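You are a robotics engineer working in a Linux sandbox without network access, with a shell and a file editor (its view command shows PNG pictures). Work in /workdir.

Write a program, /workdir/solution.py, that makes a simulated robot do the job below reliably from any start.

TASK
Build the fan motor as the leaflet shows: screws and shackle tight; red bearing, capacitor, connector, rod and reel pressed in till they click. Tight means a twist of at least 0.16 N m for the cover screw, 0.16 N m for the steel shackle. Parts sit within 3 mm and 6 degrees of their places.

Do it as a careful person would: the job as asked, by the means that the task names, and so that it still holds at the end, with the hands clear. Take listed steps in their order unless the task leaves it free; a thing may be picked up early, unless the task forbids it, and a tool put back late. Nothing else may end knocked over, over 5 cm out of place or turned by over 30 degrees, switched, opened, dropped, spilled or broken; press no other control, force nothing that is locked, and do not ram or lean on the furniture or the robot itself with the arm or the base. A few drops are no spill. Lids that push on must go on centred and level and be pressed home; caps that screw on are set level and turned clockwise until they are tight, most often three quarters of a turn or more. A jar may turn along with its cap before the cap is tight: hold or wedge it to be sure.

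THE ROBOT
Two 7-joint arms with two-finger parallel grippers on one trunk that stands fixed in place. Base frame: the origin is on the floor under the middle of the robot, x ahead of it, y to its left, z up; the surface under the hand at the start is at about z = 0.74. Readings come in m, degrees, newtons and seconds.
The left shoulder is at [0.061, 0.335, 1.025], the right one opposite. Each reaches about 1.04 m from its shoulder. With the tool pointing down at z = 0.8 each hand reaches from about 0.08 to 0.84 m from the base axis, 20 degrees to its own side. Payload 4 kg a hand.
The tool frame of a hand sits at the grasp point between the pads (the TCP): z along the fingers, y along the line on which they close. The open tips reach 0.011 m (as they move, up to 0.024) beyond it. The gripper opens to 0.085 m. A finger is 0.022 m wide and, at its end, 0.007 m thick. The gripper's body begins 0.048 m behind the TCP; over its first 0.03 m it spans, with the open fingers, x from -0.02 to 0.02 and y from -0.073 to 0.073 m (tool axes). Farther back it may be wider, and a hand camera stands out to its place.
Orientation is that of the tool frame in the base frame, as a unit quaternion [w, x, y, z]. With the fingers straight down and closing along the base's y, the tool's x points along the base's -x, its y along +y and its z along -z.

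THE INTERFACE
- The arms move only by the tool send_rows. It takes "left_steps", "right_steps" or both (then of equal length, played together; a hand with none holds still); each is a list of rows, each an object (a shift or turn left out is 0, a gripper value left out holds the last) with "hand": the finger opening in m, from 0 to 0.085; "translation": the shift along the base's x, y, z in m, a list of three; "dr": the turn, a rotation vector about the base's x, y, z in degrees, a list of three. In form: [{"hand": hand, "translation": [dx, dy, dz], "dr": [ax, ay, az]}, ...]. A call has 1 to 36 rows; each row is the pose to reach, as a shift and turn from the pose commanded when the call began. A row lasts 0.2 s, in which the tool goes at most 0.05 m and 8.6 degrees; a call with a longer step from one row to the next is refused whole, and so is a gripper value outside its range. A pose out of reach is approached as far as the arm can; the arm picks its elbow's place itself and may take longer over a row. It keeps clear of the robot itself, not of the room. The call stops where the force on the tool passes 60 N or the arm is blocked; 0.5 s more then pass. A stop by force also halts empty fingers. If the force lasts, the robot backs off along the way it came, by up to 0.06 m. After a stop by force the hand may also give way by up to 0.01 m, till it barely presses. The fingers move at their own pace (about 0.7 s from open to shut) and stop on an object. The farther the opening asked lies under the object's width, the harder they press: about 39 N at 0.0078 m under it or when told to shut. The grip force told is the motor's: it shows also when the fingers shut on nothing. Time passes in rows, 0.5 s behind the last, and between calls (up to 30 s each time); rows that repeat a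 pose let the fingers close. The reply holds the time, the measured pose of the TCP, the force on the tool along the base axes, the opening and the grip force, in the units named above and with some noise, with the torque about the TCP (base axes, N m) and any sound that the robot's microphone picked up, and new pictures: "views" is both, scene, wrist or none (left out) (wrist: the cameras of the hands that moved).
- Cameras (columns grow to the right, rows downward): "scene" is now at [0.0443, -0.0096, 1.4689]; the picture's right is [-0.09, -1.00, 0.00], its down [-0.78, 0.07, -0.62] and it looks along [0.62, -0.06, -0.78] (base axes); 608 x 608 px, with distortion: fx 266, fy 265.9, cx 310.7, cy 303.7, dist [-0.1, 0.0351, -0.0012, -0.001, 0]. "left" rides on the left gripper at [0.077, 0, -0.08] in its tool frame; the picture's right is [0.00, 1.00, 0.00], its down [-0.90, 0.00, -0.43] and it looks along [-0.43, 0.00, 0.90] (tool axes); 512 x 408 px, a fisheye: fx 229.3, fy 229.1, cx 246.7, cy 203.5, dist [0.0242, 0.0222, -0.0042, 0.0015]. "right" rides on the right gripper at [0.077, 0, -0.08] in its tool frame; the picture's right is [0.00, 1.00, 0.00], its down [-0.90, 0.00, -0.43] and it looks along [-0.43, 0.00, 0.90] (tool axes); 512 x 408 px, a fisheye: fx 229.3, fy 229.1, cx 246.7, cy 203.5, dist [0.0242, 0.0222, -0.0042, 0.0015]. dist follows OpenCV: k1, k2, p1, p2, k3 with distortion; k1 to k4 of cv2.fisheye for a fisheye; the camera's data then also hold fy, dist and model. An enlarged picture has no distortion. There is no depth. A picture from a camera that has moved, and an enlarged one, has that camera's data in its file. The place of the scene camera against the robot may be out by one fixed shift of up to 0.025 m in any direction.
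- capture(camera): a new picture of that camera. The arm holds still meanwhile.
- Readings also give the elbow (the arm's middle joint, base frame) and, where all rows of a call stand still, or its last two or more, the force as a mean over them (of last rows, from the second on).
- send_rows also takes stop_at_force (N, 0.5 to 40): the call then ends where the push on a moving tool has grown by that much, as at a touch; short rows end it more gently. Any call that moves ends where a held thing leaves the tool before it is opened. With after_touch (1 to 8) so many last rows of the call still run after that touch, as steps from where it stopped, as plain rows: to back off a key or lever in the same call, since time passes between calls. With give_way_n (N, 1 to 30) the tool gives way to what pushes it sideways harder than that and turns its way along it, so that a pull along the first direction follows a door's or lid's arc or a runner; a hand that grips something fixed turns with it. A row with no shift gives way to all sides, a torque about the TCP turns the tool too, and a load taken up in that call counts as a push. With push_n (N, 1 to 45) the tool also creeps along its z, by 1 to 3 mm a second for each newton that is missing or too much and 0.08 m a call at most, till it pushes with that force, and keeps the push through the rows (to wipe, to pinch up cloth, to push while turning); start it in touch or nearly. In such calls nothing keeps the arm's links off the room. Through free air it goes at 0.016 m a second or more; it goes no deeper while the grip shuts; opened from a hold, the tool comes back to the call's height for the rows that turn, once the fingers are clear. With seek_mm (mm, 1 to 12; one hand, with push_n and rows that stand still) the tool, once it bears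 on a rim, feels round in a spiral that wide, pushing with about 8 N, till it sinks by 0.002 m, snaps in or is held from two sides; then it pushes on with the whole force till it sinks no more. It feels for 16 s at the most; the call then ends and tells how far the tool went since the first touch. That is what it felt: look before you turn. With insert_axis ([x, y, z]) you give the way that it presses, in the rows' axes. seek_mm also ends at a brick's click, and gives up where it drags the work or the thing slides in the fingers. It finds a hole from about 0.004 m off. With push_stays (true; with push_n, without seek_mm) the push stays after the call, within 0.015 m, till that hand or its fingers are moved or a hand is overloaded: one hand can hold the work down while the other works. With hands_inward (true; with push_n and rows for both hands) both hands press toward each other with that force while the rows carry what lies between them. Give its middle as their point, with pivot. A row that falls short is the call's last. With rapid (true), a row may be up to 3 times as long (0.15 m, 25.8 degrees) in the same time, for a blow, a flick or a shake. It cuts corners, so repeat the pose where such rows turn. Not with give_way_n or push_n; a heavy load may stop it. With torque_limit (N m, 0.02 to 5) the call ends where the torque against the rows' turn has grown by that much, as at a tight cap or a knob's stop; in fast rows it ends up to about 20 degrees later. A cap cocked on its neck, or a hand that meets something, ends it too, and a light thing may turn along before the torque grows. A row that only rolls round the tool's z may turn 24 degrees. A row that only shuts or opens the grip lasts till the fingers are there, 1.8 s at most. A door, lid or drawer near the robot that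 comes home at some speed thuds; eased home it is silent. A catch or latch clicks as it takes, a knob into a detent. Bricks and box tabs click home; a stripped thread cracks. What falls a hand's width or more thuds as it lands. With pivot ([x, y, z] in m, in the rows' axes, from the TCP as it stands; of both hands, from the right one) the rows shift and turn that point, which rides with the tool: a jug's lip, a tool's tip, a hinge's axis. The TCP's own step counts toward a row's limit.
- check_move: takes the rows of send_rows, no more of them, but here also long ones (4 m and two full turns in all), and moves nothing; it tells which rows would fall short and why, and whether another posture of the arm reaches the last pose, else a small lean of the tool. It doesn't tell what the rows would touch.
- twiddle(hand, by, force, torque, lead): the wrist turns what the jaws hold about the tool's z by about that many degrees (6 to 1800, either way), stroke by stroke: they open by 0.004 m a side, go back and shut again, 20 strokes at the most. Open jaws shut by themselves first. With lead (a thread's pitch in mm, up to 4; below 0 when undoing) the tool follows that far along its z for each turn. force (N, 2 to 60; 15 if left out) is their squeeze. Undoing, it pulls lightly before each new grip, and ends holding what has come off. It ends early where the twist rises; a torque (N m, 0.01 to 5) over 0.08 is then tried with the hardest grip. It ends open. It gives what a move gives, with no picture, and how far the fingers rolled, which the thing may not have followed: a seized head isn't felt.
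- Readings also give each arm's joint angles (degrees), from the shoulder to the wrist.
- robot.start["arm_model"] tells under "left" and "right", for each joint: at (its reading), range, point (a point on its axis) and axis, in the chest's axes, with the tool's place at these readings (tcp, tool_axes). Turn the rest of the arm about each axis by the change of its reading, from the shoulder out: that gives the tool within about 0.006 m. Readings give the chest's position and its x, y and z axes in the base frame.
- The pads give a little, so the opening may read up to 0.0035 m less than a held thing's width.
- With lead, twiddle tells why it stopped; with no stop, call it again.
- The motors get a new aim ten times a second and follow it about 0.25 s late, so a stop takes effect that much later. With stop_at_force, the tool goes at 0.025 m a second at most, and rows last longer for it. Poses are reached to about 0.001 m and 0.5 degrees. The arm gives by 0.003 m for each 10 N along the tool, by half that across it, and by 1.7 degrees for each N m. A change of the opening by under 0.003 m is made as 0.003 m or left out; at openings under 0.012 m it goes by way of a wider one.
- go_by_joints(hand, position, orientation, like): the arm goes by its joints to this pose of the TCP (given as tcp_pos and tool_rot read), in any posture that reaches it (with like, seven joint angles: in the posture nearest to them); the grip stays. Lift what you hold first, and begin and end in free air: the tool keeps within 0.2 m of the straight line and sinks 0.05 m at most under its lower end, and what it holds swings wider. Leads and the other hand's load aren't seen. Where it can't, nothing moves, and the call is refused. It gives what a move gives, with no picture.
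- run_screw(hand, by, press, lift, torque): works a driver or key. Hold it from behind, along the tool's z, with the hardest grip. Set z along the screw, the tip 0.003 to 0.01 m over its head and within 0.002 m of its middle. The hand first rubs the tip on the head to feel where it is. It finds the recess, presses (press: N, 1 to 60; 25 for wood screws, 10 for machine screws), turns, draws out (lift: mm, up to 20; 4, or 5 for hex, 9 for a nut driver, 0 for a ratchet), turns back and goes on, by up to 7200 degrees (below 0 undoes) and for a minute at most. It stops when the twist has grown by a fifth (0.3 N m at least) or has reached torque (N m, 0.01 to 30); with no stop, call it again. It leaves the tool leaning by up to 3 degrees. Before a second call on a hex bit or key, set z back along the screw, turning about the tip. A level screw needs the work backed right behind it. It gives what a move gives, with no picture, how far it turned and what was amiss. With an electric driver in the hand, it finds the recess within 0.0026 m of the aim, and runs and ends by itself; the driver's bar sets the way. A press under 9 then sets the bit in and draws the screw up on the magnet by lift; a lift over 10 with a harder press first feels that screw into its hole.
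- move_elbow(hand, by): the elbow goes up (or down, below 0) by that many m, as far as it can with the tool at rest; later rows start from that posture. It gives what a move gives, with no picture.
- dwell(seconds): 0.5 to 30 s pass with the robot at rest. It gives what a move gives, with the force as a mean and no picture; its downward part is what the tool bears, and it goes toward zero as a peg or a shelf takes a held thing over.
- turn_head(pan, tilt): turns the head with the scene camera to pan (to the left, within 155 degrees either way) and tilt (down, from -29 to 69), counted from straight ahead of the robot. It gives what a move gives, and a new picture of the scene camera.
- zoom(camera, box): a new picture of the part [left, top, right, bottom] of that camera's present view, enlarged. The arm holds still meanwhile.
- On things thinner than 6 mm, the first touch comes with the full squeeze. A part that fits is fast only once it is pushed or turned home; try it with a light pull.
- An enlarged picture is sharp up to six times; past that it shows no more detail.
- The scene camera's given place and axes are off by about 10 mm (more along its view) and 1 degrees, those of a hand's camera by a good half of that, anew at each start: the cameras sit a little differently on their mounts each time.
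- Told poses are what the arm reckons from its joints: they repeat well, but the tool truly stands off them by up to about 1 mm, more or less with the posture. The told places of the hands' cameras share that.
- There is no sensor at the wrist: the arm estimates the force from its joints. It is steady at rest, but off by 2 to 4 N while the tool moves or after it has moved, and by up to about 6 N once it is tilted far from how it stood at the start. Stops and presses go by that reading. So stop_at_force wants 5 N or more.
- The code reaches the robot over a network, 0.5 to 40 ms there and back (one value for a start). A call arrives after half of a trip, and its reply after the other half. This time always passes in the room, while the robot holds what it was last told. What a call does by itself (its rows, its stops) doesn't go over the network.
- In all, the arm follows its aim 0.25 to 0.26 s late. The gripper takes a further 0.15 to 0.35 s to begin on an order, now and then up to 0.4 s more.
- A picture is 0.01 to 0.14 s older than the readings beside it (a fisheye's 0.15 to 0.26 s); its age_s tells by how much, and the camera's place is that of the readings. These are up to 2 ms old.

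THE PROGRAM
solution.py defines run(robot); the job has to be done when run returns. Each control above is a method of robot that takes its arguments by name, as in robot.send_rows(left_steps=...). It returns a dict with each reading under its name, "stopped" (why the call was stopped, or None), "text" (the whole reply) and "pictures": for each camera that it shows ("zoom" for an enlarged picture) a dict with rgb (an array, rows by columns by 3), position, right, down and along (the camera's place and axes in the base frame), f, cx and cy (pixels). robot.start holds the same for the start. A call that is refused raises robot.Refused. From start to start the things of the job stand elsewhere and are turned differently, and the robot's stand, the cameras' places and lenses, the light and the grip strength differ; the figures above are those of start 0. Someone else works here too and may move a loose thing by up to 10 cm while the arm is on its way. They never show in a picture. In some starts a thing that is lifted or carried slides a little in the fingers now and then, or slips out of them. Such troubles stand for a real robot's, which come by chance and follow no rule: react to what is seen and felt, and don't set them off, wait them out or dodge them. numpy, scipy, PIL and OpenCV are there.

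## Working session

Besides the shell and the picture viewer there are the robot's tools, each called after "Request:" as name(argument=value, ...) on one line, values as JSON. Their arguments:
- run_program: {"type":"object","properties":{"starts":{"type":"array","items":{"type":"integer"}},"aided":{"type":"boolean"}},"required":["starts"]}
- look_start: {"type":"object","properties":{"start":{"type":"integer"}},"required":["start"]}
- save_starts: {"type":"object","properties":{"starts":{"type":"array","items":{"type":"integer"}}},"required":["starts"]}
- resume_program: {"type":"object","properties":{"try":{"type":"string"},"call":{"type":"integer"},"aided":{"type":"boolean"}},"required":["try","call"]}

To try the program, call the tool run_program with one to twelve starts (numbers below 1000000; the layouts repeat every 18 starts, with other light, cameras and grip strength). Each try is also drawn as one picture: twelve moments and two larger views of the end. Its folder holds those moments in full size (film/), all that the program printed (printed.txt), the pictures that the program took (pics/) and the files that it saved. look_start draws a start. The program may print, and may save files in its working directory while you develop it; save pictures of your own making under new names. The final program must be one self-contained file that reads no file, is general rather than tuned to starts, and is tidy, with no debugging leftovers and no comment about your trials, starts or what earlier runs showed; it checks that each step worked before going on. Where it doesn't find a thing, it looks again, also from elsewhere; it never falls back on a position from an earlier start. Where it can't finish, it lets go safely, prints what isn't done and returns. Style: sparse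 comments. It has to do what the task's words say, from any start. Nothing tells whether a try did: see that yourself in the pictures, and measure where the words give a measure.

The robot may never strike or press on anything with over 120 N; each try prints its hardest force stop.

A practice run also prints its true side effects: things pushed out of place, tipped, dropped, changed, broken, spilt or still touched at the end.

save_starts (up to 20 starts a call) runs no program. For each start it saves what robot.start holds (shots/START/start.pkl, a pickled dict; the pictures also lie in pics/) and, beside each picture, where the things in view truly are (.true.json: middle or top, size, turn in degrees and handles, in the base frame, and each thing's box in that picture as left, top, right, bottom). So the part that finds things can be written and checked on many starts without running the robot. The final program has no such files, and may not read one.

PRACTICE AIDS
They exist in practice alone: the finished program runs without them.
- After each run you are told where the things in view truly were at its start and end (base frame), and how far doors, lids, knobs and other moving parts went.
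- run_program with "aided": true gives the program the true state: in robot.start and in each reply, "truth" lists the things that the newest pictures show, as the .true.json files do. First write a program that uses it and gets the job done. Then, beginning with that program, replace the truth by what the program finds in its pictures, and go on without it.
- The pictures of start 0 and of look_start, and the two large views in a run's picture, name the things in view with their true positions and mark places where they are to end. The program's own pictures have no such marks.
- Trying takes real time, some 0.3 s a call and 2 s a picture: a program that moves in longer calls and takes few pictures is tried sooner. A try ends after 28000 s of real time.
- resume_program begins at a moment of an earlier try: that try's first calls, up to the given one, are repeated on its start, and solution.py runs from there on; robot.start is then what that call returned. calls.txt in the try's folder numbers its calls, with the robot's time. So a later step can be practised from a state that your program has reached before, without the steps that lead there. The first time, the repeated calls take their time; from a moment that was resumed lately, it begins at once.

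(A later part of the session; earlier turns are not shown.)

```bash
cd /workdir; cat src/b_parts.py src/c_vision.py; cat dev/show.py; cat /tmp/f.sh; cat /tmp/gh.sh
```

```text
# ---------------------------------------------------------------- the parts, with z up and the origin at the foot

EAR_ANGLES = (180, 60, -60)
EAR_RADIUS = 85.0
EARS = [Pose(EAR_RADIUS * turn(Z, a) @ X - 3 * Z) for a in EAR_ANGLES]  # loose screws on the upper cover
UPRIGHT = Pose(R=[[0, 0, 1], [1, 0, 0], [0, 1, 0]])


def ears(z0, z1, hole):
    side = [(77.5, -11.7), (91, -9.45), (92.6, -8.7), (93.6, -7.4), (93.9, -6)]
    ear = prism(side + [(x, -y) for x, y in side[::-1]], z0, z1)
    return [moved(s, Pose(R=turn(Z, a))) for a in EAR_ANGLES for s in (ear, spot(EAR_RADIUS, 0, z1, hole, 24))]


def circle_of(count, radius, phase=0.0):
    return [radius * turn(Z, phase + 360 * i / count)[:2, 0] for i in range(count)]


def race(outer, seal, bore, height):
    return Shape(1.2, lathe([(outer - 0.8, 0), (outer, 1), (outer, height - 1), (outer - 0.8, height),
                             (seal[0], height), (seal[1], height), (bore + 0.8, height), (bore, height - 1),
                             (bore, 0.5)], 32))


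def pocket(y, half_x, half_y, z0, z1):
    return [box(-half_x - 1.5, half_x + 1.5, y + s * half_y - 0.75 + 0.75 * s, y + s * half_y + 0.75 + 0.75 * s, z0, z1)
            for s in (-1, 1)] + [box(s * (half_x + 0.75) - 0.75, s * (half_x + 0.75) + 0.75, y - half_y, y + half_y, z0, z1)
                                 for s in (-1, 1)]


def fork(x0, x1):
    prong = [(3.4, 36), (14.9, 36), (12, 49.7), (5.8, 49.7), (3.4, 45.3)]
    return [moved(s, UPRIGHT) for s in (prism(prong, x0, x1), prism([(-y, z) for y, z in prong[::-1]], x0, x1),
                                        box(-14.9, 14.9, 18.9, 36, x0, x1))]


POCKETS = {"capacitor": -26.0, "connector": 24.0}
DOTS = {"capacitor": (-10, 10), "connector": (-9, 0, 9)}
SHAPES = {
    "base": Shape(3, lathe([(0, 0), (52, 0), (79.2, 18.3), (79.2, 29), (75.7, 29), (74.5, 27.7), (74.5, 21.4),
                            (64.1, 21.5), (50.5, 4), (22, 3), (22.1, 8.8), (17.1, 8.8), (16.3, 3), (0, 3)], 48),
                  *ears(19, 29, 2.8)),
    "red bearing": race(16, (13, 9.2), 6.2, 10),
    "ring": Shape(3, lathe([(74, 0), (74, 11.5), (74, 14), (61.3, 14), (61.3, 11.5), (61.3, 0)], 48)),
    "stator": Shape(2, lathe([(0, 0), (6, 0), (6, 15), (59.6, 15), (59.6, 29.2), (9.5, 29.2), (9.5, 34.4),
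                              (7.4, 34.4), (7.4, 92.8), (6, 94.3), (0, 94.3)], 32)),
    "spacer": Shape(1.2, lathe([(11.4, 0), (11.4, 8), (8.5, 8), (7.75, 7), (7.75, 1), (8.5, 0)], 32)),
    "blue bearing": race(17.5, (14.5, 10.8), 7.75, 11),
    "cover": Shape(3, lathe([(79.2, 0), (79.2, 10.4), (68, 10.4), (53.2, 24.2), (24.1, 24.2), (24.1, 35),
                             (12.15, 35), (12.15, 32), (19, 32), (19, 21), (52, 21), (74.5, 7), (74.5, 0)], 48),
                   *ears(0, 4, 3.25), *[spot(x, y, 24.2, 3.3) for x, y in circle_of(12, 39.6)]),
    "screw": Shape(0.6, lathe([(0, 0), (1.9, 0), (2.4, 0.6), (2.4, 12), (4.5, 12), (4.5, 15), (3.5, 16.1), (0, 16.1)], 16, smooth=(2,))),
    "bracket": Shape(2, lathe([(11.6, 0), (11.6, 6), (42.2, 6), (42.2, 9.3), (11.6, 9.3), (11.6, 18.6), (8.6, 18.6),
                               (7.8, 17.8), (7.8, 0)], 32),
                     *pocket(POCKETS["capacitor"], 18.3, 8.8, 9.3, 13.3),
                     *pocket(POCKETS["connector"], 14.3, 6.8, 9.3, 13.3)),
    "capacitor": Shape(1.5, box(-18, 18, -8.5, 8.5, 0, 26), *[spot(x, 0, 26, 1.8) for x in DOTS["capacitor"]]),
    "connector": Shape(1.2, box(-14, 14, -6.5, 6.5, 0, 18), *[spot(x, 0, 18, 2.2) for x in DOTS["connector"]]),
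    "rod": Shape(2, lathe([(0, 0), (13.4, 0), (13.4, 43), (10.25, 43), (10.25, 123.5), (5.8, 123.5), (5.8, 138.5),
                           (0, 138.5)])),
    "canopy": Shape(2.5, lathe([(51, 0), (48.2, 35.4), (17.9, 57.8), (17.9, 78), (11.5, 78), (10.9, 77), (10.9, 56),
                                (46, 34), (49, 0)], 40)),
    "shackle": Shape(1.5, lathe([(0, 0), (13.9, 0), (13.9, 16)]), box(-14.5, 14.5, -14.9, 14.9, 16, 18.9),
                     *fork(11.5, 14.5), *fork(-14.5, -11.5)),
    "reel": Shape(1.2, lathe([(0, 0), (2.9, 0), (2.9, 7.5), (15, 7.5), (16.7, 9), (16.7, 13), (14, 18), (16.7, 23),
                              (16.7, 27), (15, 28.5), (2.9, 28.5), (2.9, 36), (0, 36)], 32, smooth=(4, 5, 7, 8))),
    "driver": Shape(2, lathe([(0, 0), (0.8, 0), (2.85, 4), (2.95, 15), (2.95, 102.7)], 16, smooth=(1, 2)),
                    squeezed(lathe([(0, 102.7), (9.9, 102.7), (12.9, 105.2), (13.9, 110.7), (12.8, 126.1), (16.2, 145),
                                    (16.9, 166), (17, 188), (16.3, 197), (9.5, 202.5), (0, 204)],
                                   smooth=(1, 2, 3, 5, 6, 8, 9)), (0.91, 1, 1))),
}
SHAPES["bit"] = Shape(0.5, lathe([(0, 15), (2.95, 15), (2.95, 50)]),
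                      prism([point for pair in zip(circle_of(4, 3), circle_of(4, 1.15, 45)) for point in pair], 4, 15))
SCREWS = ("screw 1", "screw 2", "screw 3")
SHAPES.update(dict.fromkeys(SCREWS, SHAPES["screw"]))

# The board's origin is the middle of its top; the leaflet's is the middle of its foot.
STRIP_HOLES = np.array([(-75, -210 + y, 0.0) for y in (35, 0, -35)])
SHAPES["board"] = Shape(6, box(-160, 160, -390, 390, -12, 0), box(-84, -66, -257.5, -162.5, 0, 8),
                        box(-87, -63, -289, -284.5, 0, 4.5), box(-87, -63, -315.5, -311, 0, 4.5),
                        moved(lathe([(35, 0), (35, 8.4), (20, 8.4), (20, 0)]), Pose((-85, 150, 0))),
                        moved(lathe([(50, 0), (50, 17), (30, 17), (30, 0)]), Pose((85, 180, 0))))
SHAPES["leaflet"] = Shape(6, moved(box(0, 2, -210, 210, 0, 297), Pose(Z, turn(Y, 27))))
BASE_ON_BOARD = Pose((-35, 0, 0))


def finger_tip(width):
    """How far the tips reach beyond the TCP."""
    return np.sqrt(57.15 ** 2 - (width / 2 - 6.2) ** 2) - 33.3


def hand_boxes(width, play=0):
    """The hand as boxes in the tool's frame, from the pads back; play is how much farther each finger opens."""
    gap, wide, tip = width / 2, width / 2 + play, finger_tip(width)
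    finger = [(-11, 11, gap, wide + 6.5, tip - 37.5, tip), (-7.5, 7.5, gap + 6.5, wide + 13.5, tip - 40, tip - 6),
              (-17.5, 17.5, gap + 1, wide + 34, tip - 56, tip - 39), (-19.5, 19.5, gap + 10, 63 + wide / 3, -95, tip - 54)]
    fingers = [(b[0], b[1], *sorted((s * b[2], s * b[3])), b[4], b[5]) for b in finger for s in (1, -1)]
    return np.array(fingers + [(-15, 15, -30, 30, -100, -48), (-38, 38, -38, 38, -180, -98),
                               (-56, -29, -21, 21, -123, -83), (30, 101, -17, 17, -126, -81),
                               (30, 84, -46, 46, -174, -130), (-46, 46, -46, 46, -340, -180)], float)


def hand_triangles(width):
    return np.concatenate([box(*b).triangles for b in hand_boxes(width)[:9] + [-0.6, 0.6] * 3])


@functools.lru_cache(None)
def hand_points(width, play, thorough=True):
    """Points on the fingers, and more widely spaced ones on the rest of the hand."""
    clouds = []
    for limits, spacing in zip(hand_boxes(width, play).reshape(-1, 3, 2), [3] * 4 + [5] * 2 + [12] * 8):
        counts = np.ceil(np.ptp(limits, axis=1) / spacing).astype(int) + 1 if thorough else np.full(3, 2)
        index = np.indices(counts).reshape(3, -1).T
        index = index[((index == 0) | (index == counts - 1)).any(1)]
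        clouds.append((limits[:, 0] + index / (counts - 1) * np.ptp(limits, axis=1)).astype(np.float32))
    return np.vstack(clouds[:6]), np.vstack(clouds[6:])
# ---------------------------------------------------------------- pictures and model fitting

NO_TRIANGLES = np.zeros((0, 3, 3))
COLOURS = {  # ranges of View.tones
    "wood": ((0.33, 0.52), (-0.26, -0.02), (-0.5, 1.2)),
    "grey": ((0.09, 0.32), (-0.02, 0.26), (-1.5, 2)),
    "white": ((0.08, 0.3), (0.02, 0.24), (0.45, 2)),
    "black": ((0.11, 0.32), (0.02, 0.26), (-2, -0.12)),
    "cream": ((0.17, 0.34), (-0.26, -0.02), (0.4, 2)),
    "brass": ((0.12, 0.5), (-0.9, -0.29), (-0.7, 2)),
    "yellow": ((0.2, 0.6), (-2.5, -0.5), (-0.2, 2)),
    "green": ((-1.2, -0.2), (-0.7, -0.14), (-0.5, 2)),
    "blue": ((-0.7, 0.05), (0.35, 1.2), (-0.6, 2)),
    "red": ((0.85, 1.8), (-0.2, 0.3), (-0.6, 1)),
    "brown": ((0.46, 0.85), (-0.07, 0.2), (-1.5, 0.4)),
    "dark brown": ((0.36, 0.75), (-0.3, 0.12), (-1.8, -0.45)),
    "orange": ((0.53, 0.95), (-0.45, -0.06), (0.1, 1.3)),
    "copper": ((0.6, 1.6), (-1.5, -0.3), (-1, 1.5)),
}


class View:
    """An enlarged picture. Its camera is the told pose followed by the mount's correction."""

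    def __init__(self, picture, mount=Pose(), hand=NO_TRIANGLES, tint=0):
        axes = np.array([picture[k] for k in ("right", "down", "along")], float).T
        self.told = Pose(np.array(picture["position"]) * 1000, Rotation.from_matrix(axes).as_matrix())
        self.camera = self.told @ mount
        self.f, self.centre = picture["f"], np.array([picture["cx"], picture["cy"]])
        self.rgb = np.asarray(picture["rgb"])
        self.hand, self.blockers, self.tint = hand, hand, tint
        self.size = np.array(self.rgb.shape[1::-1])
        self.slopes = {}
        self.votes = None

    def project(self, points):
        local = (points - self.camera.p) @ self.camera.R
        return local[..., :2] / np.maximum(local[..., 2:], 1) * self.f + self.centre

    def ray(self, pixels):
        pixels = (np.asarray(pixels, float) - self.centre) / self.f
        return np.concatenate([pixels, np.ones_like(pixels[..., :1])], -1) @ self.camera.R.T

    def on_plane(self, pixels, z):
        ray = self.ray(pixels)
        return self.camera.p + ray * (z - self.camera.p[2]) / ray[..., 2:]

    def scale(self, point):
        """Pixels per millimetre at a point."""
        return self.f / ((point - self.camera.p) @ self.camera.R[:, 2])

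    def sees(self, points, margin=3):
        pixels = self.project(points)
        seen = ((pixels > margin) & (pixels < self.size - 1 - margin)).all(1)
        return seen & ~hidden(points, self.camera.p, self.blockers)

    def around(self, point, radius, others=()):
        """The piece of the picture round a point, in which the other triangles also hide things."""
        piece, middle = copy.copy(self), self.project(point)
        half = radius * self.scale(point) * np.hypot(1, (middle - self.centre) / self.f)
        low = np.clip(middle - half, 0, self.size - 16).astype(int)
        high = np.clip(middle + half, low + 16, self.size).astype(int)
        piece.rgb, piece.slopes = self.rgb[low[1]:high[1], low[0]:high[0]], {}
        piece.centre, piece.size = self.centre - low, high - low
        triangles = np.concatenate([self.blockers, *others])
        pixels = piece.project(triangles)
        facing = np.einsum("ij,ij->i", normals_of(triangles), triangles[:, 0] - self.camera.p) < 0
        piece.blockers = triangles[facing & (pixels.max(1) > 0).all(1) & (pixels.min(1) < piece.size).all(1)]
        return piece

    def frontmost(self, things, zoom=1):
        """For each pixel, the number of the nearest of some sets of triangles, or -1."""
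        triangles = np.concatenate(things) - self.camera.p
        pixels = self.project(triangles + self.camera.p)
        shown = np.einsum("ij,ij->i", normals_of(triangles), triangles[:, 0]) < 0
        shown &= (triangles @ self.camera.R[:, 2]).min(1) > 5
        shown = np.flatnonzero(shown & (pixels.max(1) > 0).all(1) & (pixels.min(1) < self.size).all(1))
        shown = shown[np.argsort(-np.linalg.norm(triangles[shown].mean(1), axis=1))]
        owners = np.repeat(np.arange(len(things)), [len(thing) for thing in things])
        return np.r_[owners[shown], -1][paint((pixels[shown] + 0.5) * zoom - 0.5, np.rint(self.size * zoom).astype(int))]

    def covered(self, triangles, zoom=1):
        return self.frontmost([triangles], zoom) == 0

    def tones(self):
        """Red and blue against green, and brightness: as logarithms, counted from the board's own."""
        red, green, blue = np.log(cv2.GaussianBlur(self.rgb, (0, 0), 0.8).astype(np.float32) + 4).transpose(2, 0, 1)
        return np.dstack([red - green, blue - green, green]) - self.tint

    def mask(self, *colours):
        tones = self.tones()
        ranges = [np.transpose(COLOURS[colour]) for colour in colours]
        mask = np.any([((tones > low) & (tones < high)).all(2) for low, high in ranges], 0)
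        return cv2.morphologyEx(mask.astype(np.uint8), cv2.MORPH_OPEN, np.ones((3, 3), np.uint8)) > 0

    def sample(self, layer, points):
        return cv2.remap(layer.astype(np.float32), self.project(points).astype(np.float32), None, cv2.INTER_LINEAR)

    def slope(self, blur):
        """Colour gradients along columns and rows, in units of the picture's grain."""
        if blur not in self.slopes:
            tone = cv2.GaussianBlur(np.log(self.rgb.astype(np.float32) + 25), (0, 0), blur)
            both = [cv2.Sobel(tone, cv2.CV_32F, k, 1 - k) for k in (1, 0)]
            grain = np.median(np.sqrt((both[0][::3, ::3] ** 2 + both[1][::3, ::3] ** 2).sum(2)))
            self.slopes[blur] = [g / max(grain, 0.04 / blur) for g in both]
        return self.slopes[blur]

    def edges(self, shape, pose):
        """The visible edge points of a shape: their indices, places, pixels and normals in the picture."""
        shown = shape.outline(pose.inv()(self.camera.p))
        shown = shown[self.sees(pose(shape.points[shown]))]
        points = pose(shape.points[shown])
        pixels = self.project(points)
        along = self.project(points + shape.tangents[shown] @ pose.R.T) - pixels
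        weights = np.linalg.norm(along, axis=1) * shape.lengths[shown] / self.scale(pose.p)
        return shown, points, pixels, unit(along)[:, ::-1] * [1, -1], weights

    def contrast(self, pixels, normals, offsets, blur):
        """The gradient across each edge, less that along it, at offsets along its normal."""
        at = (pixels[:, None] + offsets[:, None] * normals[:, None]).astype(np.float32)
        gx, gy = (cv2.remap(g, at, None, cv2.INTER_CUBIC) for g in self.slope(blur))
        nx, ny = normals[:, 0, None, None], normals[:, 1, None, None]
        across, along = (np.linalg.norm(g, axis=2) for g in (gx * nx + gy * ny, gy * nx - gx * ny))
        return np.maximum(across - 1.5 * along, 0), across


def edge_maps(view, zoom):
    """For eight directions, how near each pixel of the shrunk picture is to an edge across that direction."""
    gx, gy = view.slope(1.0 if zoom > 0.4 else 2.0)
    xx, xy, yy = (gx * gx).sum(2), (gx * gy).sum(2), (gy * gy).sum(2)
    grid = np.mgrid[:view.size[1], :view.size[0]].astype(np.float32)
    maps = []
    for a in np.radians(np.arange(8) * 22.5):
        c, s = float(np.cos(a)), float(np.sin(a))
        power = np.maximum(c * c * xx + 2 * c * s * xy + s * s * yy, 0)
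        across, along = np.sqrt(power), np.sqrt(np.maximum(xx + yy - power, 0))
        ahead, behind = (cv2.remap(across, grid[1] + k * c, grid[0] + k * s, cv2.INTER_LINEAR) for k in (1, -1))
        clean = np.maximum(across - along, 0) ** 2 * (across >= np.maximum(ahead, behind))
        ridge = cv2.dilate(clean / (clean + 25), np.ones((2 * int(0.9 / zoom) + 1,) * 2, np.uint8))
        maps.append(cv2.GaussianBlur(cv2.resize(ridge, None, fx=zoom, fy=zoom, interpolation=cv2.INTER_AREA), (0, 0), 0.9))
    maps = np.array(maps)
    return maps - np.array([cv2.blur(m, (15, 15)) for m in maps]) * 0.5


def sweep(view, shape, poses, span, cell):
    """Slides each pose by up to span over the picture. Returns the best places with their scores, best first."""
    scale = view.scale(poses[0](shape.middle))
    zoom = min(1.0, 1 / (cell * scale))
    steps = int(np.ceil(span * scale * zoom))
    maps = np.pad(edge_maps(view, zoom), ((0, 0), (steps, steps + 1), (steps, steps + 1)))
    if view.votes is not None:
        votes = np.pad(cv2.resize(view.votes, None, fx=zoom, fy=zoom, interpolation=cv2.INTER_AREA), steps)
        votes /= shape.area * (scale * zoom) ** 2 / 2
    found = []
    for pose in poses:
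        _, _, pixels, normals, weights = view.edges(shape, pose)
        if weights.sum() < shape.radius:
            continue
        every = len(weights) // 200 + 1
        channels = np.round(np.degrees(np.arctan2(normals[:, 1], normals[:, 0])) / 22.5).astype(int) % 8
        cells = np.round((pixels + 0.5) * zoom - 0.5).astype(int)
        score = sum(w * maps[k, v:v + 2 * steps + 1, u:u + 2 * steps + 1]
                    for w, k, (u, v) in zip(weights[::every], channels[::every], cells[::every]))
        score = score / (0.5 * weights[::every].sum() + 5 * shape.radius / every)
        if view.votes is not None:
            score += cv2.matchTemplate(votes, view.covered(pose(shape.triangles), zoom).astype(np.float32), cv2.TM_CCORR)
        shift = (np.array(np.unravel_index(score.argmax(), score.shape))[::-1] - steps) / zoom
        middle = pose(shape.middle)
        found.append((score.max(), pose + (view.on_plane(view.project(middle) + shift, middle[2]) - middle)))
    return sorted(found, key=lambda f: -f[0])


def match_edges(view, shape, pose, reach):
    """For each visible edge point: the offset (mm) of the likeliest picture edge, its weight and its Jacobian."""
    shown, points, pixels, normals, weights = view.edges(shape, pose)
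    if len(shown) < 3:
        return shown[:0], np.zeros(0), np.zeros(0), np.zeros((0, 3)), np.zeros((0, 3))
    scale = view.scale(pose(shape.middle))
    span = max(reach * scale, 2.0)
    step = max(0.5, span / 16)
    offsets = np.arange(-np.ceil(span / step) - 1, np.ceil(span / step) + 2) * step
    clean, across = view.contrast(pixels, normals, offsets, 1.0 if step < 1 else 2.0)
    middle = across[:, 1:-1]
    peaks = (middle >= across[:, :-2]) & (middle > across[:, 2:])
    strength = peaks * clean[:, 1:-1] ** 2 / (clean[:, 1:-1] ** 2 + 25)
    k = np.argmax(strength * np.exp(-(offsets[1:-1] / span) ** 2), axis=1)
    rows = np.arange(len(k))
    a, b, c = (across[rows, k + j] for j in range(3))
    found = offsets[k + 1] + step * np.clip((a - c) / (2 * np.minimum(a - 2 * b + c, -1e-6)), -1, 1)
    local = (points - view.camera.p) @ view.camera.R
    pull = np.c_[normals, -np.einsum("ij,ij->i", normals, local[:, :2] / local[:, 2:])] * view.f / local[:, 2:]
    return shown, found / scale, weights * strength[rows, k], pull @ view.camera.R.T / scale, points


def support(views, shape, pose, slack=0.3):
    """How much of a shape's visible edges the pictures show; about 1 for a plain match."""
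    got = total = 0.0
    for view in views:
        _, offsets, weights, _, _ = match_edges(view, shape, pose, slack)
        limit = max(slack, 1.2 / view.scale(pose.p))
        got += weights @ np.exp(-(offsets / limit) ** 2)
        total += 0.3 * view.edges(shape, pose)[4].sum() + 5 * shape.radius
    return got / max(total, 1e-6)


def refine(views, shape, pose, reach, firm, axes=np.eye(3), rounds=6, prior=None, pivot=None):
    """Fits a pose to the edges. firm holds the prior's weight for turns about and shifts along the axes."""
    prior, pivot = prior or pose, shape.middle if pivot is None else pivot
    units, both = np.repeat([shape.radius ** 2, 1], 3), np.kron(np.eye(2), axes)
    firm, damping = both @ np.diag(firm * units) @ both.T, np.diag(0.05 * units)
    for window in np.geomspace(reach, min(reach, 0.4), rounds):
        middle = pose(pivot)
        found = [match_edges(view, shape, pose, window) for view in views]
        offsets, weights, pulls, points = (np.concatenate([f[k] for f in found]) for k in range(1, 5))
        jacobian = np.c_[np.cross(points - middle, pulls), pulls]
        drift = np.r_[np.radians(rotvec(pose.R @ prior.R.T)), middle - prior(pivot)]
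        step = np.zeros(6)
        for width in (0.7, 0.45, 0.3):
            w = weights / (1 + ((offsets - jacobian @ step) / (width * window)) ** 2) ** 2
            step = np.linalg.solve(jacobian.T * w @ jacobian + firm + damping, jacobian.T * w @ offsets - firm @ drift)
        pose = pose.turned(Rotation.from_rotvec(step[:3]).as_matrix(), middle) + step[3:]
    return pose


def calibrate(views, shape, pose):
    """Fits the mount of a hand's camera along with the pose of a level thing that all views show."""
    mount = Pose()
    for window in (24, 9, 3, 2, 1.5, 1, 0.7, 0.5, 0.4, 0.4):
        if window == 2:
            pose = max((pose.turned(turn(Z, a), pose.p) for a in range(-12, 13, 2)),
                       key=lambda q: support(views[:3], shape, q, 1.0))
        rows, offsets, weights = [], [], []
        for view in views:
            _, found, weight, pulls, points = match_edges(view, shape, pose, window)
            if window > 5:
                depths = [pose + unit(pose.p - view.camera.p) * d for d in np.linspace(-window, window, 11)]
                found = pulls @ (sweep(view, shape, depths, window, window / 12)[0][1].p - pose.p)
            rows.append(np.c_[np.cross(points - pose.p, pulls)[:, 2], pulls,
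                              -np.cross(points - view.camera.p, pulls) @ view.camera.R, -pulls @ view.camera.R])
            offsets.append(found)
            weights.append(weight)
        jacobian, offsets, weights = map(np.concatenate, (rows, offsets, weights))
        damping = np.diag([1e8 if window > 2 else 1e3, 0.1, 0.1, 0.1, 1e3, 1e3, 1e8 if window > 2 else 1e3, 0.1, 0.1, 0.1])
        step = np.zeros(10)
        for width in (1, 0.6, 0.4):
            w = weights / (1 + ((offsets - jacobian @ step) / (width * window)) ** 2) ** 2
            step = np.linalg.solve(jacobian.T * w @ jacobian + damping, jacobian.T * w @ offsets)
        pose = pose.turned(turn(Z, np.degrees(step[0])), pose.p) + step[1:4]
        mount = mount @ Pose(step[7:], Rotation.from_rotvec(step[4:7]).as_matrix())
        for view in views:
            view.camera = view.told @ mount
    return pose, mount
import sys; sys.path.insert(0,'/workdir/dev')
from tools import *
def unplain(x):
    if isinstance(x,(tuple,list)) and len(x)==3 and isinstance(x[0],str) and x[0]=='P': return Pose(x[1],x[2])
    if isinstance(x,dict): return {k:unplain(v) for k,v in x.items()}
    if isinstance(x,list): return [unplain(v) for v in x]
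    return x
def folder(run): return sorted(glob.glob(f'/workdir/runs/*{run}' if 'start' in run else f'/workdir/runs/{run}*'))[-1]
def K(run,n):
    e=unplain(pickle.load(open(f'{folder(run)}/k{int(n):03d}.pkl','rb'))); v=View.__new__(View)
    v.rgb=cv2.imdecode(e['jpg'],1); v.camera=v.told=e['camera']; v.f=e['f']; v.centre=e['centre']; v.tint=e['tint']; v.hand=e['hand'].astype(float); v.blockers=e['blockers'].astype(float); v.size=np.array(v.rgb.shape[1::-1]); v.slopes={}; v.votes=None
    e['v']=v; return e
if __name__=='__main__':
    cols,size=int(sys.argv[1]),int(sys.argv[2]); ims=[]
    for a in sys.argv[3:]:
        if 'start' in a: run=a; continue
        for n in (range(int(a.split('-')[0]),int(a.split('-')[1])+1) if '-' in a else [a]):
            e=K(run,n); ims.append(overlay(e['v'],[(SHAPES[m],q) for m,q in e['items']],size/max(e['v'].size),f"{run.split('start')[1]}:{n} {e['tag']}"))
    mont(ims,cols=cols,size=size)
def bench_of(e):
    B=Bench(e['places']['board']); B.places.update(e['places']); B.backdrop=e.get('floor',B.backdrop); return B
def tags(run,a=1,b=999):
    return [(n,pickle.load(open(f,'rb'))['tag']) for n in range(a,b+1) for f in glob.glob(f'{folder(run)}/k{n:03d}.pkl')]
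def job_at(run,call):
    ns=globals(); exec(open('/workdir/dev/resume.py').read(),ns)
    job=Job.__new__(Job); restore(job,pickle.load(open(f'{folder(run)}/s{int(call):04d}.pkl','rb'))); return job
def log(*a): print(*a)
#!/bin/bash
# usage: f.sh run from_s to_s [regex]
awk -v a=$2 -v b=$3 '$1+0>=a && $1+0<=b' /workdir/runs/$1/log.txt | grep -E "${4:-.}" | awk '{$2=""; print}' | sed -E 's/stopped in row/S/; s/\((right|left) hand\): the torque[a-z ]*//; s/\[ +/[/g; s/ +\]/]/g' | tr -s ' ' | cut -c1-${W:-130}
cd /workdir; export OMP_NUM_THREADS=1; (python3 dev/ghost.py $1 > /tmp/g1.txt 2>&1 &  python3 dev/ghost.py $2 > /tmp/g2.txt 2>&1; wait); cat /tmp/g1.txt /tmp/g2.txt | sed -E 's/\|[a-z]{3}[123]?:[lr]\|/|/g; s/\|[a-z]{3}[123]?:[lr]\|/|/g; s/e0.0 ?//g; s/\[ +/[/g' | tr -s ' ' | cut -c1-520
```

```bash
cd /workdir; W=150 /tmp/f.sh 041_start84 0 9999 "sounded|on head|stroke|driven|==.*(tight|laying)|TROUBLE" | awk '/tighten/{p=1} p' | head -75
```

```text
1221s k174 == tightening the screws
1294s k180 sounded [-0. -0. -1.1] [-0.1 -1.2 1.2]
1306s k183 on head [-0.1 1. -1.8] -1.80 130.60 [0.7 0.4 0.2]
1322s k183 stroke [-0.6 0.9 -3.3] -3.30 0 272.33 [-2.5 0.3 10.9] 0.02 -114.60 None T t0 y90.0 z777
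1339s k183 stroke [-0.7 1.1 -3.9] -3.90 0.33 272.41 [-1.5 -0.2 8.4] -0.07 -114.10 None T t0 y179.0 z777
1355s k183 stroke [-0.2 1.5 -4.6] -4.60 0.41 272.49 [-0.2 0.7 8.7] 0.14 -112.50 None T t0 y-93.0 z776
1371s k183 stroke [0.1 1.3 -5.] -5.00 0.49 272.65 [0. 0.7 9.9] -0.07 -112.10 None T t0 y-3.0 z776
1387s k183 stroke [0.1 1.4 -5.5] -5.50 0.65 272.49 [0.8 0.4 8.8] 0.03 -111.30 None T t0 y88.0 z775
1403s k183 stroke [0.2 1.3 -6.3] -6.30 0.49 272.25 [-0.1 1.5 11.6] -0.10 -109.30 None T t0 y177.0 z774
1420s k183 stroke [0.4 1.3 -6.7] -6.70 0.25 272.66 [-0.2 0.3 9.1] 0.02 -108.70 None T t0 y-93.0 z774
1437s k183 stroke [0.6 1.7 -7.5] -7.50 0.66 272.49 [-0.5 1.4 8.8] 0.07 -107.50 None T t0 y-3.0 z773
1454s k183 stroke [1.1 1.4 -7.8] -7.80 0.49 181.56 [0.6 0.8 -0.4] -0.02 -27.40 S 23 T t0 y178.0 z773
1465s k183 stroke [1.7 2.1 -3.7] -3.70 -0.44 64.84 [-0.9 0.3 0.3] 0.13 77.30 S 18 T t0 y123.0 z773
1469s k183 stroke [0.7 0.1 -0.8] -0.80 62.84 71.23 [-0.5 0.7 0.3] -0.12 71.30 S 3 T t0 y123.0 z773
1473s k183 stroke [2.2 2. -3.] -2.99 69.23 78.70 [-0.3 1.4 -0.2] -0.04 64.20 S 4 T t0 y114.0 z773
1475s k183 driven 3 -7.80
1480s k183 sounded [-0. 0. 4.1] [-0.1 1.6 0.4]
1492s k186 on head [-0.3 1.4 -1.7] -1.70 122.90 [-0.5 0.5 2.1]
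1504s k186 stroke [-0.8 1.1 -3.5] -3.49 0 272.16 [-0.7 0. 6.8] 0.00 -121.30 None T t0 y-179.0 z777
1520s k186 stroke [-1. 0.2 0.1] 0.10 0.16 272.00 [-1.7 0.1 14.9] 0.10 -121.20 None T t0 y-89.0 z777
1536s k186 stroke [0.9 0.7 2.6] 2.60 0.00 272.00 [-0.6 -0.6 16.6] -0.04 -120.10 None T t0 y0.0 z776
1552s k186 stroke [0.8 0.5 2.] 2.00 0.00 272.16 [-1.6 -1.3 17.9] -0.08 -120.10 None T t0 y89.0 z776
1561s k186 driven 0 -3.49
1568s k186 sounded [-0. 0. 4.3] [-0.9 0.4 0.9]
1583s k189 on head [-1.1 0.6 -4.2] -5.20 124.50 [0.9 1. 1.]
1597s k189 stroke [-0.7 0.1 -4.8] -5.81 0 272.54 [-0.1 1.5 11.4] -0.07 -120.60 None T t0 y-179.0 z775
1613s k189 stroke [-0.7 -0. -5.5] -6.50 0.54 272.38 [-0.2 -1.1 8.1] -0.06 -120.00 None T t0 y-89.0 z774
1631s k189 stroke [-0. 0.5 -6.2] -7.21 0.38 272.54 [-0.4 1.6 7.8] 0.12 -120.30 None T t0 y0.0 z774
1647s k189 stroke [0.2 0.9 -6.6] -7.61 0.54 272.21 [-0.2 1.2 7.2] 0.21 -119.20 None T t0 y90.0 z773
1662s k189 stroke [0.3 0.2 -7.1] -8.11 0.21 219.99 [-1.7 2.3 -0.8] 0.03 -72.40 S 28 T t0 y-119.0 z773
1670s k189 stroke [0.7 0.4 -7.2] -8.21 37.99 42.82 [0. 0.7 -1.8] 0.07 87.20 S 3 T t0 y-122.0 z773
1674s k189 stroke [0.4 0.3 -6.8] -7.80 40.82 47.23 [0.1 1.3 -0.1] 0.17 82.90 S 4 T t0 y-127.0 z773
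1676s k189 driven 3 -8.21
1682s k189 sounded [-0. -0. 0.] [0.3 1.7 0.9]
1692s k192 on head [-0. 1.2 -1.8] -1.82 128.30 [1. 1.5 0.9]
1710s k192 stroke [-0.5 1.3 -3.6] -3.62 0 271.97 [-0.5 0.2 12.8] 0.05 -123.90 None T t0 y-79.0 z777
1726s k192 stroke [-0.5 1.2 -4.] -4.03 -0.03 272.05 [-0.8 1.2 8.8] 0.00 -122.70 None T t0 y10.0 z777
1742s k192 stroke [-0.4 1.3 -4.7] -4.73 0.05 272.13 [-0.8 1.6 10.3] 0.08 -121.70 None T t0 y100.0 z776
1758s k192 stroke [-0.5 1.4 -5.3] -5.32 0.13 271.97 [-0.1 0.7 10.1] -0.10 -119.40 None T t0 y-170.0 z776
1774s k192 stroke [-0.6 1.8 -6.] -6.02 -0.03 271.97 [-0.4 2.2 7.4] 0.07 -117.90 None T t0 y-80.0 z775
1790s k192 stroke [-0.3 1.7 -6.4] -6.43 -0.03 272.21 [0. 3.4 10.2] 0.04 -117.00 None T t0 y10.0 z774
1811s k192 stroke [-0.6 1.5 -7.] -7.02 0.21 272.29 [0.3 2.4 11.3] 0.01 -115.50 None T t0 y99.0 z774
1828s k192 stroke [-0.6 1.7 -7.8] -7.82 0.29 272.22 [1.1 3.1 8.2] 0.00 -113.70 None T t0 y-170.0 z773
1844s k192 stroke [0. 1.8 -8.] -8.03 0.22 239.81 [0.2 1.9 -1.] -0.06 -85.30 S 30 T t0 y-41.0 z773
1858s k192 stroke [1.4 2.6 -8.1] -8.12 57.81 165.56 [0.5 1.3 -1.4] 0.27 -19.80 S 28 T t0 y-55.0 z773
1870s k192 stroke [2.7 3.8 -8.1] -8.11 73.56 168.93 [-0.8 2.3 0.3] -0.15 -22.90 S 26 T t0 y-60.0 z773
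1871s k192 driven 2 -8.12
1876s k192 sounded [0. -0. -0.2] [0.1 1.1 -0.7]
1890s k195 on head [-0.1 1.4 -2.] -7.02 128.90 [3. 1.1 2.7]
1897s k195 stroke [0.8 1.8 -3.] -8.01 0 87.00 [2.6 1.4 -0.2] -0.06 48.60 S 12 T t0 y-75.0 z773
1904s k195 stroke [2.2 0.8 -0.2] -5.22 -5.00 12.88 [0.1 1.7 -1.] 0.10 117.50 S 6 T t0 y-75.0 z773
1913s k195 stroke [1.7 2.6 -3.4] -8.41 10.88 91.95 [2.4 2.5 -1.5] -0.03 42.80 S 22 T t0 y-79.0 z773
1924s k195 stroke [-1.7 -1.5 -4.5] -9.52 -0.05 123.66 [-0.2 2. 5.4] 0.09 13.60 None T t0 y-79.0 z773
1937s k195 stroke [-5. -0.4 -4.8] -9.76 31.66 272.13 [-1.7 0.9 8.2] -0.06 -116.30 None T t0 y-80.0 z773
1938s k195 driven 0 -9.52
1947s k195 sounded [0. -0. -0.6] [1.2 1.4 -0.3]
1960s k198 on head [-0.4 -0.9 0.1] -4.85 129.10 [1.1 0. -0.7]
1966s k198 stroke [1. 3.2 -3.] -8.05 0 11.03 [0.4 2.3 -0.4] 0.09 119.10 S 3 T t0 y-90.0 z773
1978s k198 stroke [-1.9 -0.5 -4.2] -9.16 9.03 133.12 [-1. -1. 8.2] -0.05 4.60 None T t0 y-90.0 z773
1990s k198 stroke [-6. -1. -4.2] -9.22 41.12 272.52 [-2.6 -1.2 11.3] 0.00 -121.30 None T t0 y-90.0 z773
1991s k198 driven 0 -9.16
2000s k198 sounded [0. -0. -0.1] [1.3 0.9 0.2]
2014s k201 on head [-0.1 0.9 -1.9] -6.89 128.20 [0.9 0.9 2.3]
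2022s k201 stroke [1.5 1.6 -3.1] -8.09 0 27.62 [1.4 1.3 -0.3] -0.10 104.30 S 5 T t0 y-97.0 z773
2032s k201 stroke [1.7 1.9 -3.3] -8.28 25.62 122.89 [2. 3.1 -1.6] 0.05 14.40 S 26 T t0 y-99.0 z773
2043s k201 stroke [0.8 -3.8 -4.4] -9.37 30.89 155.12 [2.3 -0.5 7.4] -0.02 -18.70 None T t0 y-99.0 z773
2053s k201 stroke [-7.2 0.3 -4.4] -9.43 63.12 272.28 [-2.4 0.2 12.8] 0.04 -125.30 None T t0 y-100.0 z773
2054s k201 driven 0 -9.37
2054s k201 == laying the screwdriver back
2095s k204 == laying the screwdriver back
2116s k208 == tightening the screws
2189s k214 sounded [0. -0. -0.7] [1. 1.5 0.9]
2205s k217 on head [-1.2 -0.4 -5.4] -5.41 129.30 [0.8 1. 0.8]
2216s k217 stroke [0.7 3.5 -8.2] -8.21 0 125.46 [1.3 1. -0.6] -0.08 14.20 S 17 T t0 y-110.0 z773
2227s k217 stroke [-1.1 1.9 -9.] -9.02 33.46 157.69 [0. 2. 7.] 0.05 -15.70 None T t0 y-110.0 z773
```

```bash
cd /workdir; for s in 72 73 74 75 76 78 80 81 82 83 84 85; do echo "-- $s"; awk '/== fitting the screw/{exit} {print}' runs/041_start$s/log.txt | grep -E "==|motor|calibrated" | sed -E 's/\[ +/[/g; s/ +\]/]/g; s/== fitting the //; s/ +/ /g' | awk '{$1=""; print}' | awk '/motor|calib/{printf "%s |", $0; next} {if($2!=last) printf " <%s>", $2; last=$2}' | sed 's/motor //g' | cut -c1-700; echo; done; cat /tmp/yaws.py
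```

```text
-- 72
 c31 k0 calibrated left [434. -89.5 751.6] -0.51 1.06 | c56 k0 calibrated right [433.7 -89.5 752.3] -0.22 1.20 | <k21> c119 k25 [-0.9 0.5 0.] 0.17 0.82 | <k28> <k30> c167 k34 [0.6 0.3 0.1] -0.00 1.02 | <k36> <k38> <k42> c219 k46 [0.4 -0.4 -0.] -0.31 0.88 | <k48> <k50> c258 k54 [-0.9 -0.3 0.] 0.23 0.91 | <k57> <k59> c291 k63 [0.2 0.2 0.] 0.08 0.93 | <k66> <k68> <k72> c347 k76 [0.4 -0.4 0.] -0.01 0.71 | <k78>

-- 73
 c30 k0 calibrated left [383.1 109.8 752.5] -0.47 1.24 | c57 k0 calibrated right [382.7 109.9 753.1] 0.16 1.20 | <k21> c123 k25 [0.5 0.7 0.1] -0.28 1.07 | <k28> <k30> c167 k34 [0.3 0.4 0.] 0.03 1.41 | <k36> <k38> c200 k42 [-0.4 -1.1 -0.] 0.05 0.95 | <k44> <k46> <k51> c273 k55 [-0.1 0.6 0.] 0.88 0.93 | <k58> <k60> c310 k64 [0.2 0.2 0.] -0.32 0.93 | <k67> <k69> c346 k73 [-0.5 -0.3 -0.] 0.06 0.63 | <k75>

-- 74
 c32 k0 calibrated left [432.7 60.4 753.1] -1.04 1.12 | c59 k0 calibrated right [434.4 59.8 753.1] 0.24 1.31 | <k21> c124 k25 [-1.5 0.7 -0.1] -0.44 0.87 | <k28> <k30> c168 k34 [-1.1 0.5 -0.1] 0.02 1.04 | <k36> <k38> c203 k42 [0.8 -0.9 -0.] -0.27 0.87 | <k44> <k46> c243 k50 [0.6 0.4 -0.] 0.01 0.89 | <k53> c275 k57 [-0.3 0.1 0.] -0.01 1.02 | <k60> <k62> <k65> c340 k73 [0.2 0.1 -0.] 0.06 0.89 | <k76> <k78> c375 k82 [-1. -0.4 -0.] -0.57 0.33 | <k84>

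-- 75
 c30 k0 calibrated left [435.1 -89.1 752.5] 0.02 1.34 | c55 k0 calibrated right [434.7 -89.4 753.1] 0.14 1.18 | <k21> c120 k25 [-0.4 -0.2 -0.1] -0.03 0.95 | <k28> <k30> c166 k34 [0.7 0.8 0.1] -0.07 1.37 | <k36> <k38> c202 k42 [0.7 -0.1 -0.] 0.05 0.87 | <k44> <k46> c238 k50 [-1.3 -0.7 0.] 0.23 0.86 | <k53> <k55> c275 k59 [0.4 0.3 -0.] -0.00 0.98 | <k62> <k64> c310 k68 [-0.1 0.3 0.] 0.02 0.73 | <k70>

-- 76
 c36 k0 calibrated left [383.4 -90.5 752.3] -0.55 1.02 | c62 k0 calibrated right [384.2 -90.8 752.5] -0.76 1.17 | <k21> c128 k25 [0.5 0.2 0.1] -0.01 0.94 | <k28> <k30> c171 k34 [0.4 -0.5 0.1] 0.10 1.22 | <k36> <k38> <k42> c237 k50 [-0.1 0.5 -0.] 0.01 0.91 | <k52> <k54> c279 k58 [-0.2 -0.1 -0.] -0.11 0.88 | <k61> <k63> c315 k67 [0.4 -0.2 -0.] 0.02 0.89 | <k70> <k72> <k75> c370 k83 [0.3 -0.7 -0.] 0.16 0.71 | <k85>

-- 78
 c29 k0 calibrated left [484.9 -90.2 752.] 0.11 1.17 | c54 k0 calibrated right [484.4 -89.7 752.7] 1.13 1.30 | <k21> c118 k25 [0.1 0.3 0.1] 0.39 1.20 | <k28> <k30> c165 k34 [0.6 -0.1 -0.] -0.90 1.34 | <k36> <k38> c200 k42 [-0.3 0.2 -0.] 0.03 0.74 | <k44> <k46> c243 k50 [-0.5 -0.2 0.] 0.97 0.99 | <k53> <k55> c280 k59 [0.3 0.4 -0.] -0.02 0.98 | <k62> <k64> c315 k68 [-0.7 1.4 -0.] -0.02 0.73 | <k70>

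-- 80
 c29 k0 calibrated left [584.5 -39.8 752.] 0.15 1.03 | c53 k0 calibrated right [584.4 -40. 752.9] 0.44 1.33 | <k21> c118 k25 [-0.1 -0.1 -0.] 0.32 0.61 | <k28> <k30> c163 k34 [-0.3 0.3 0.1] -0.28 1.09 | <k36> <k38> c196 k42 [-0.8 0.4 -0.] -0.30 0.87 | <k44> <k46> c238 k50 [0.5 0. -0.] 0.04 0.87 | <k53> <k55> c280 k59 [-0.3 0.1 0.] 0.40 0.91 | <k62> <k64> c316 k68 [-0.4 0.2 0.] 0.02 0.76 | <k70>

-- 81
 c31 k0 calibrated left [536.1 8.8 751.7] -0.04 1.06 | c55 k0 calibrated right [534.4 9.2 753.9] -0.17 1.41 | <k21> c121 k25 [0.3 -0. -0.] 0.59 0.51 | <k28> <k30> c166 k34 [-1.1 -0.2 -0.] -0.22 0.84 | <k36> <k38> c201 k42 [0.5 0.2 -0.] -0.20 0.68 | <k44> <k46> c238 k50 [-0.8 0.2 0.] -0.24 0.93 | <k53> <k55> c277 k59 [-0.4 -0. 0.] 0.09 0.84 | <k62> <k64> c313 k68 [0.6 -0.2 0.] -0.10 0.65 | <k70>

-- 82
 c34 k0 calibrated left [483.7 60.6 751.5] 0.14 1.30 | c57 k0 calibrated right [483.3 60.3 753.1] -0.44 1.24 | <k21> c124 k25 [0.2 0.4 -0.1] 0.60 0.92 | <k28> <k30> c168 k34 [0.5 1.2 -0.1] 0.31 1.28 | <k36> <k38> c202 k42 [-0.6 -0.9 -0.] -0.63 0.87 | <k44> <k46> c240 k50 [0.2 -0.1 -0.] 0.08 0.85 | <k53> <k55> c275 k59 [-0.2 -0.5 -0.] 0.11 0.92 | <k62> <k64> c312 k68 [-0.2 -1.2 -0.] -0.63 0.70 | <k70>

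-- 83
 c34 k0 calibrated left [432.3 -40.3 752.7] 0.59 1.17 | c60 k0 calibrated right [433.5 -39.9 752.7] 0.30 1.43 | <k21> c126 k25 [1.1 0.1 0.] -0.28 1.36 | <k28> <k30> c172 k34 [-1.2 -1.3 0.1] 0.57 1.14 | <k36> <k38> c207 k42 [-1.1 1.9 -0.] 0.43 0.83 | <k44> <k46> c248 k50 [0.4 -1.2 -0.] -0.72 0.90 | <k53> <k55> c287 k59 [0.9 0.1 -0.] -0.19 0.91 | <k62> <k64> c324 k68 [-0.1 0.2 -0.] -0.27 0.66 | <k70>

-- 84
 c33 k0 calibrated left [384.5 9.3 751.1] -0.31 1.30 | c59 k0 calibrated right [384.2 10. 752.6] -0.82 1.41 | <k21> c125 k25 [-0. 0.2 0.] -0.11 0.95 | <k28> <k30> c172 k34 [1. -0.4 -0.1] 0.26 1.31 | <k36> <k38> c208 k42 [-0.9 0.2 -0.] 0.28 0.87 | <k44> <k46> <k51> c279 k55 [0.7 0.1 -0.] -0.02 1.05 | <k58> <k60> c312 k64 [-0.4 -0. -0.] 0.19 0.85 | <k67> <k69> c347 k73 [0.8 -0.4 0.] -0.76 0.78 | <k75>

-- 85
 c33 k0 calibrated left [433.6 60.3 753.] 0.23 1.36 | c59 k0 calibrated right [433.5 59.7 752.6] 0.00 1.32 | <k21> c124 k25 [-0.2 0.4 0.] 0.09 0.80 | <k28> <k30> c174 k34 [-0.3 0.7 0.1] -0.05 1.43 | <k36> <k38> c209 k42 [0.6 -0.3 -0.] 0.06 1.03 | <k44> <k46> <k53> c277 k57 [-0. -0.7 -0.] -0.05 1.02 | <k60> <k62> c314 k66 [-0.2 0.3 -0.] 0.03 1.02 | <k69> <k71> c351 k75 [-0.2 -0.8 -0.] -0.19 0.68 | <k77>

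import sys,glob,pickle,numpy as np
for run in sys.argv[1:]:
    out=[]; last=None
    for f in sorted(glob.glob(f'/workdir/runs/{run}/s*.pkl')):
        d=pickle.load(open(f,'rb')); T={t['name']:t for t in d['state']['truth'][::-1]}; m=d['job']['mounted']
        if 'spacer' in m and 'bracket' not in m:
            y=lambda n: (np.degrees(np.arctan2(d['places'][n][2][1][0],d['places'][n][2][0][0]))+60)%120-60
            s=''
            for k,n,own in (('b','lower motor cover','base'),('c','top motor cover','cover'),('s','copper stator',None)):
                t=T.get(n)
                if t and (k!='c' or t['centre'][2]>0.79): s+='%s(%.0f %.0f%s) '%(k,t['centre'][0]*1000,t['centre'][1]*1000,' y%d'%((t['yaw']+90+60)%120-60) if own else '')
            if s!=last: out.append('c%s n%d %s[%.1f]'%(f[-8:-4],len(m),s,y('base')))
            last=s
    print(run[-2:],' | '.join(out[:14]))
```

```bash
cd /workdir; cat src/e_bench.py; grep -n "def fit_level" -A22 src/f_find.py
```

```text
# ---------------------------------------------------------------- the bench

ROOM = (790, -680)  # how far to the left and to the right of the board's middle the walls may begin
TIPS = [np.array([turn(turn(Z, a) @ X, by) for a in range(0, 360, 30)]) for by in (6, 2, 0.6)]


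class Relief:
    """Heights on a grid of millimetres."""

    def __init__(self, corner, heights):
        self.corner, self.heights = corner, heights
        self.wider = {}

    @staticmethod
    def of(triangles):
        normals = unit(normals_of(triangles))
        order = np.argsort(triangles[..., 2].mean(1))
        order = order[normals[order, 2] > 0.02]
        triangles, normals = triangles[order], normals[order]
        corner = np.floor(triangles[..., :2].min((0, 1))).astype(int)
        cells = triangles[..., 1::-1] - corner[::-1]
        numbers = paint(cells, (cells.max((0, 1)) + 2).astype(int))
        x, y = np.indices(numbers.shape) + corner[:, None, None]
        a, b, c = (np.c_[-normals[:, :2], np.einsum("ij,ij->i", normals, triangles[:, 0])] / normals[:, 2:]).T
        heights = np.minimum(a[numbers] * x + b[numbers] * y + c[numbers], triangles[..., 2].max(1)[numbers])
        return Relief(corner, np.where(numbers < 0, 0, heights).astype(np.float32))

    def raised(self, patches):
        heights = self.heights.copy()
        for patch in patches:
            low = patch.corner - self.corner
            high = low + patch.heights.shape
            if (low >= 0).all() and (high <= heights.shape).all():
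                piece = heights[low[0]:high[0], low[1]:high[1]]
                np.maximum(piece, patch.heights, out=piece)
        return Relief(self.corner, heights)

    def widened(self, by):
        if by and by not in self.wider:
            last = (by - 1) % 3 + 1
            disc = (np.hypot(*np.mgrid[-last:last + 1, -last:last + 1]) <= last + 0.3).astype(np.uint8)
            self.wider[by] = Relief(self.corner, cv2.dilate(self.widened(by - last).heights, disc))
        return self.wider.get(by, self)

    def at(self, points):
        rows, columns = (np.clip((points[..., k] - float(self.corner[k] - 0.5)).astype(np.int32), 0, size - 1)
                         for k, size in enumerate(self.heights.shape))
        return self.heights.ravel()[rows * self.heights.shape[1] + columns]

    def gap(self, points):
        """How far each cloud of points could sink."""
        return (points[..., 2] - self.at(points)).min(-1)

    def is_level(self, place, radius):
        return np.ptp(self.at(place + np.mgrid[-1:1:15j, -1:1:15j, 0:1].reshape(3, -1).T * radius)) < 1

    def rest(self, shape, R, place):
        """The pose into which a thing tips while its middle stays over a place."""
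        points = shape.skin - shape.middle
        place = flat(place)
        gap = self.gap(points @ R.T + place)
        for tips in TIPS:
            for _ in range(8):
                gaps = self.gap(points @ (tips @ R).transpose(0, 2, 1) + place)
                if gaps.max() < gap + 0.01:
                    break
                R, gap = tips[gaps.argmax()] @ R, gaps.max()
        return Pose(place - gap * Z - R @ shape.middle, R)


class Bench:
    """What is known of the things on the table."""

    def __init__(self, board):
        self.places = {"board": board}
        self.patches = {}
        table = np.full((1300, 1700), board.p[2] - 12, np.float32)
        table[:, :850 + ROOM[1]] = table[:, 850 + ROOM[0]:] = 1600
        self.table = Relief(board.p[:2].astype(int) - (600, 850), table)
        self.backdrop = None

    @property
    def board(self):
        return self.places["board"]

    def find_backdrop(self, views):
        """Marks the leaflet and what lies beyond the table's front edge."""
        self.places["leaflet"] = refine(views, SHAPES["leaflet"], self.places["leaflet"], 16, (1e4, 1e4, 0, 0, 0, 1e4), rounds=9)
        grid = self.board(np.mgrid[-165:-320:-1, -380:380:10, -12:-11].transpose(1, 2, 3, 0)[:, :, 0])
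        wood = np.max([view.sample(view.mask("wood"), grid) for view in views], 0).mean(1)
        edge = -164 - np.flatnonzero(wood >= 0.5 * wood.max())[-1]
        floor = box(edge - 400, edge, -800, 800, -13, -12)
        tent = moved(prism([(-280, 0), (4, 0), (-135, 275)], -216, 216), Pose(R=turn(Z, 180) @ turn(X, 90)))
        self.backdrop = [split(self.board(floor.triangles), 4), split(self.places["leaflet"](tent.triangles), 3)]

    def triangles(self, *without):
        """All that may hide a thing. The board is taken a little low, so that it hides nothing that lies on it."""
        return [(pose - 1.5 * Z * (name == "board"))(SHAPES[name].triangles)
                for name, pose in self.places.items() if name not in without]

    def relief(self, *without):
        for name, pose in self.places.items():
            if self.patches.get(name, (None,))[0] is not pose:
                self.patches[name] = pose, Relief.of((pose - 8 * X * (name == "leaflet"))(SHAPES[name].triangles))
        return self.table.raised(self.patches[name][1] for name in self.places if name not in without)
43:def fit_level(views, shape, pose):
44-    """Fits a level part at its known height; it may have been pushed round a little."""
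45-    fits = [refine(views, shape, pose.turned(turn(Z, a), pose.p), 3.5, (1e4, 1e4, 0.002, 0.02, 0.02, 100), rounds=8)
46-            for a in (0, -2.5, 2.5, -5, 5)]
47-    return max(fits, key=lambda fit: support(views, shape, fit) - 0.004 * abs(wrap(fit.yaw - pose.yaw)))
48-
49-
50-def right_way_up(views, name, pose, before):
51-    """Turns a box end for end where the dots of its top, or else what was known before, say so."""
52-    shape = SHAPES[name]
53-    other = pose.turned(turn(pose.R[:, 1], 180), pose(shape.middle))
54-    facing, view, shown = max(((unit(v.camera.p - q(shape.middle)) @ q.R[:, 2], v, q) for v in views for q in (pose, other)),
55-                              key=lambda option: option[0])
56-    on, beside = (shown([(x, side * y, shape.high[2]) for x in DOTS[name] for side in (-1, 1)]) for y in (0.5, 4.3))
57-    if facing < 0.3 or not view.sees(np.vstack([on, beside])).all():
58-        return pose if pose.R[:, 2] @ before.R[:, 2] > 0 else other
59-    difference = view.sample(view.tones(), on[None])[0] - view.sample(view.tones(), beside[None])[0]
60-    dotted = np.median(np.linalg.norm(difference, axis=1)) > 0.3
61-    return shown if dotted else (other if shown is pose else pose)
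62-
63-
64-class Finder:
65-    def __init__(self, bench):
```

```bash
cd /workdir; for s in 72 73 74 75 76 78 80 81 82 83 84 85; do echo "$s: $(grep -E 'host cover' runs/041_start$s/log.txt | awk '{printf "%s ", $3}')"; done; python3 dev/show.py 3 420 041_start74 101 118 122 041_start78 $(grep -E 'host cover' runs/041_start78/log.txt | awk '{print substr($3,2)+1}' | head -3)
```

```text
72: k109 k126 k184 
73: k84 k101 k117 
74: k100 k117 k121 k125 k134 k138 k142 k151 k155 k159 k168 k172 k176 k185 k189 k200 k211 k222 k239 k256 
75: k79 k96 k100 k125 
76: k105 k126 
78: k79 k87 k118 k122 k126 k135 k139 k143 k159 k169 k173 k177 k186 k190 k201 k205 
80: k87 k98 k133 
81: k79 k90 k106 
82: k87 k98 k115 
83: k79 k90 k107 
84: k105 k122 k145 k171 
85: k87 k98 k115 
```

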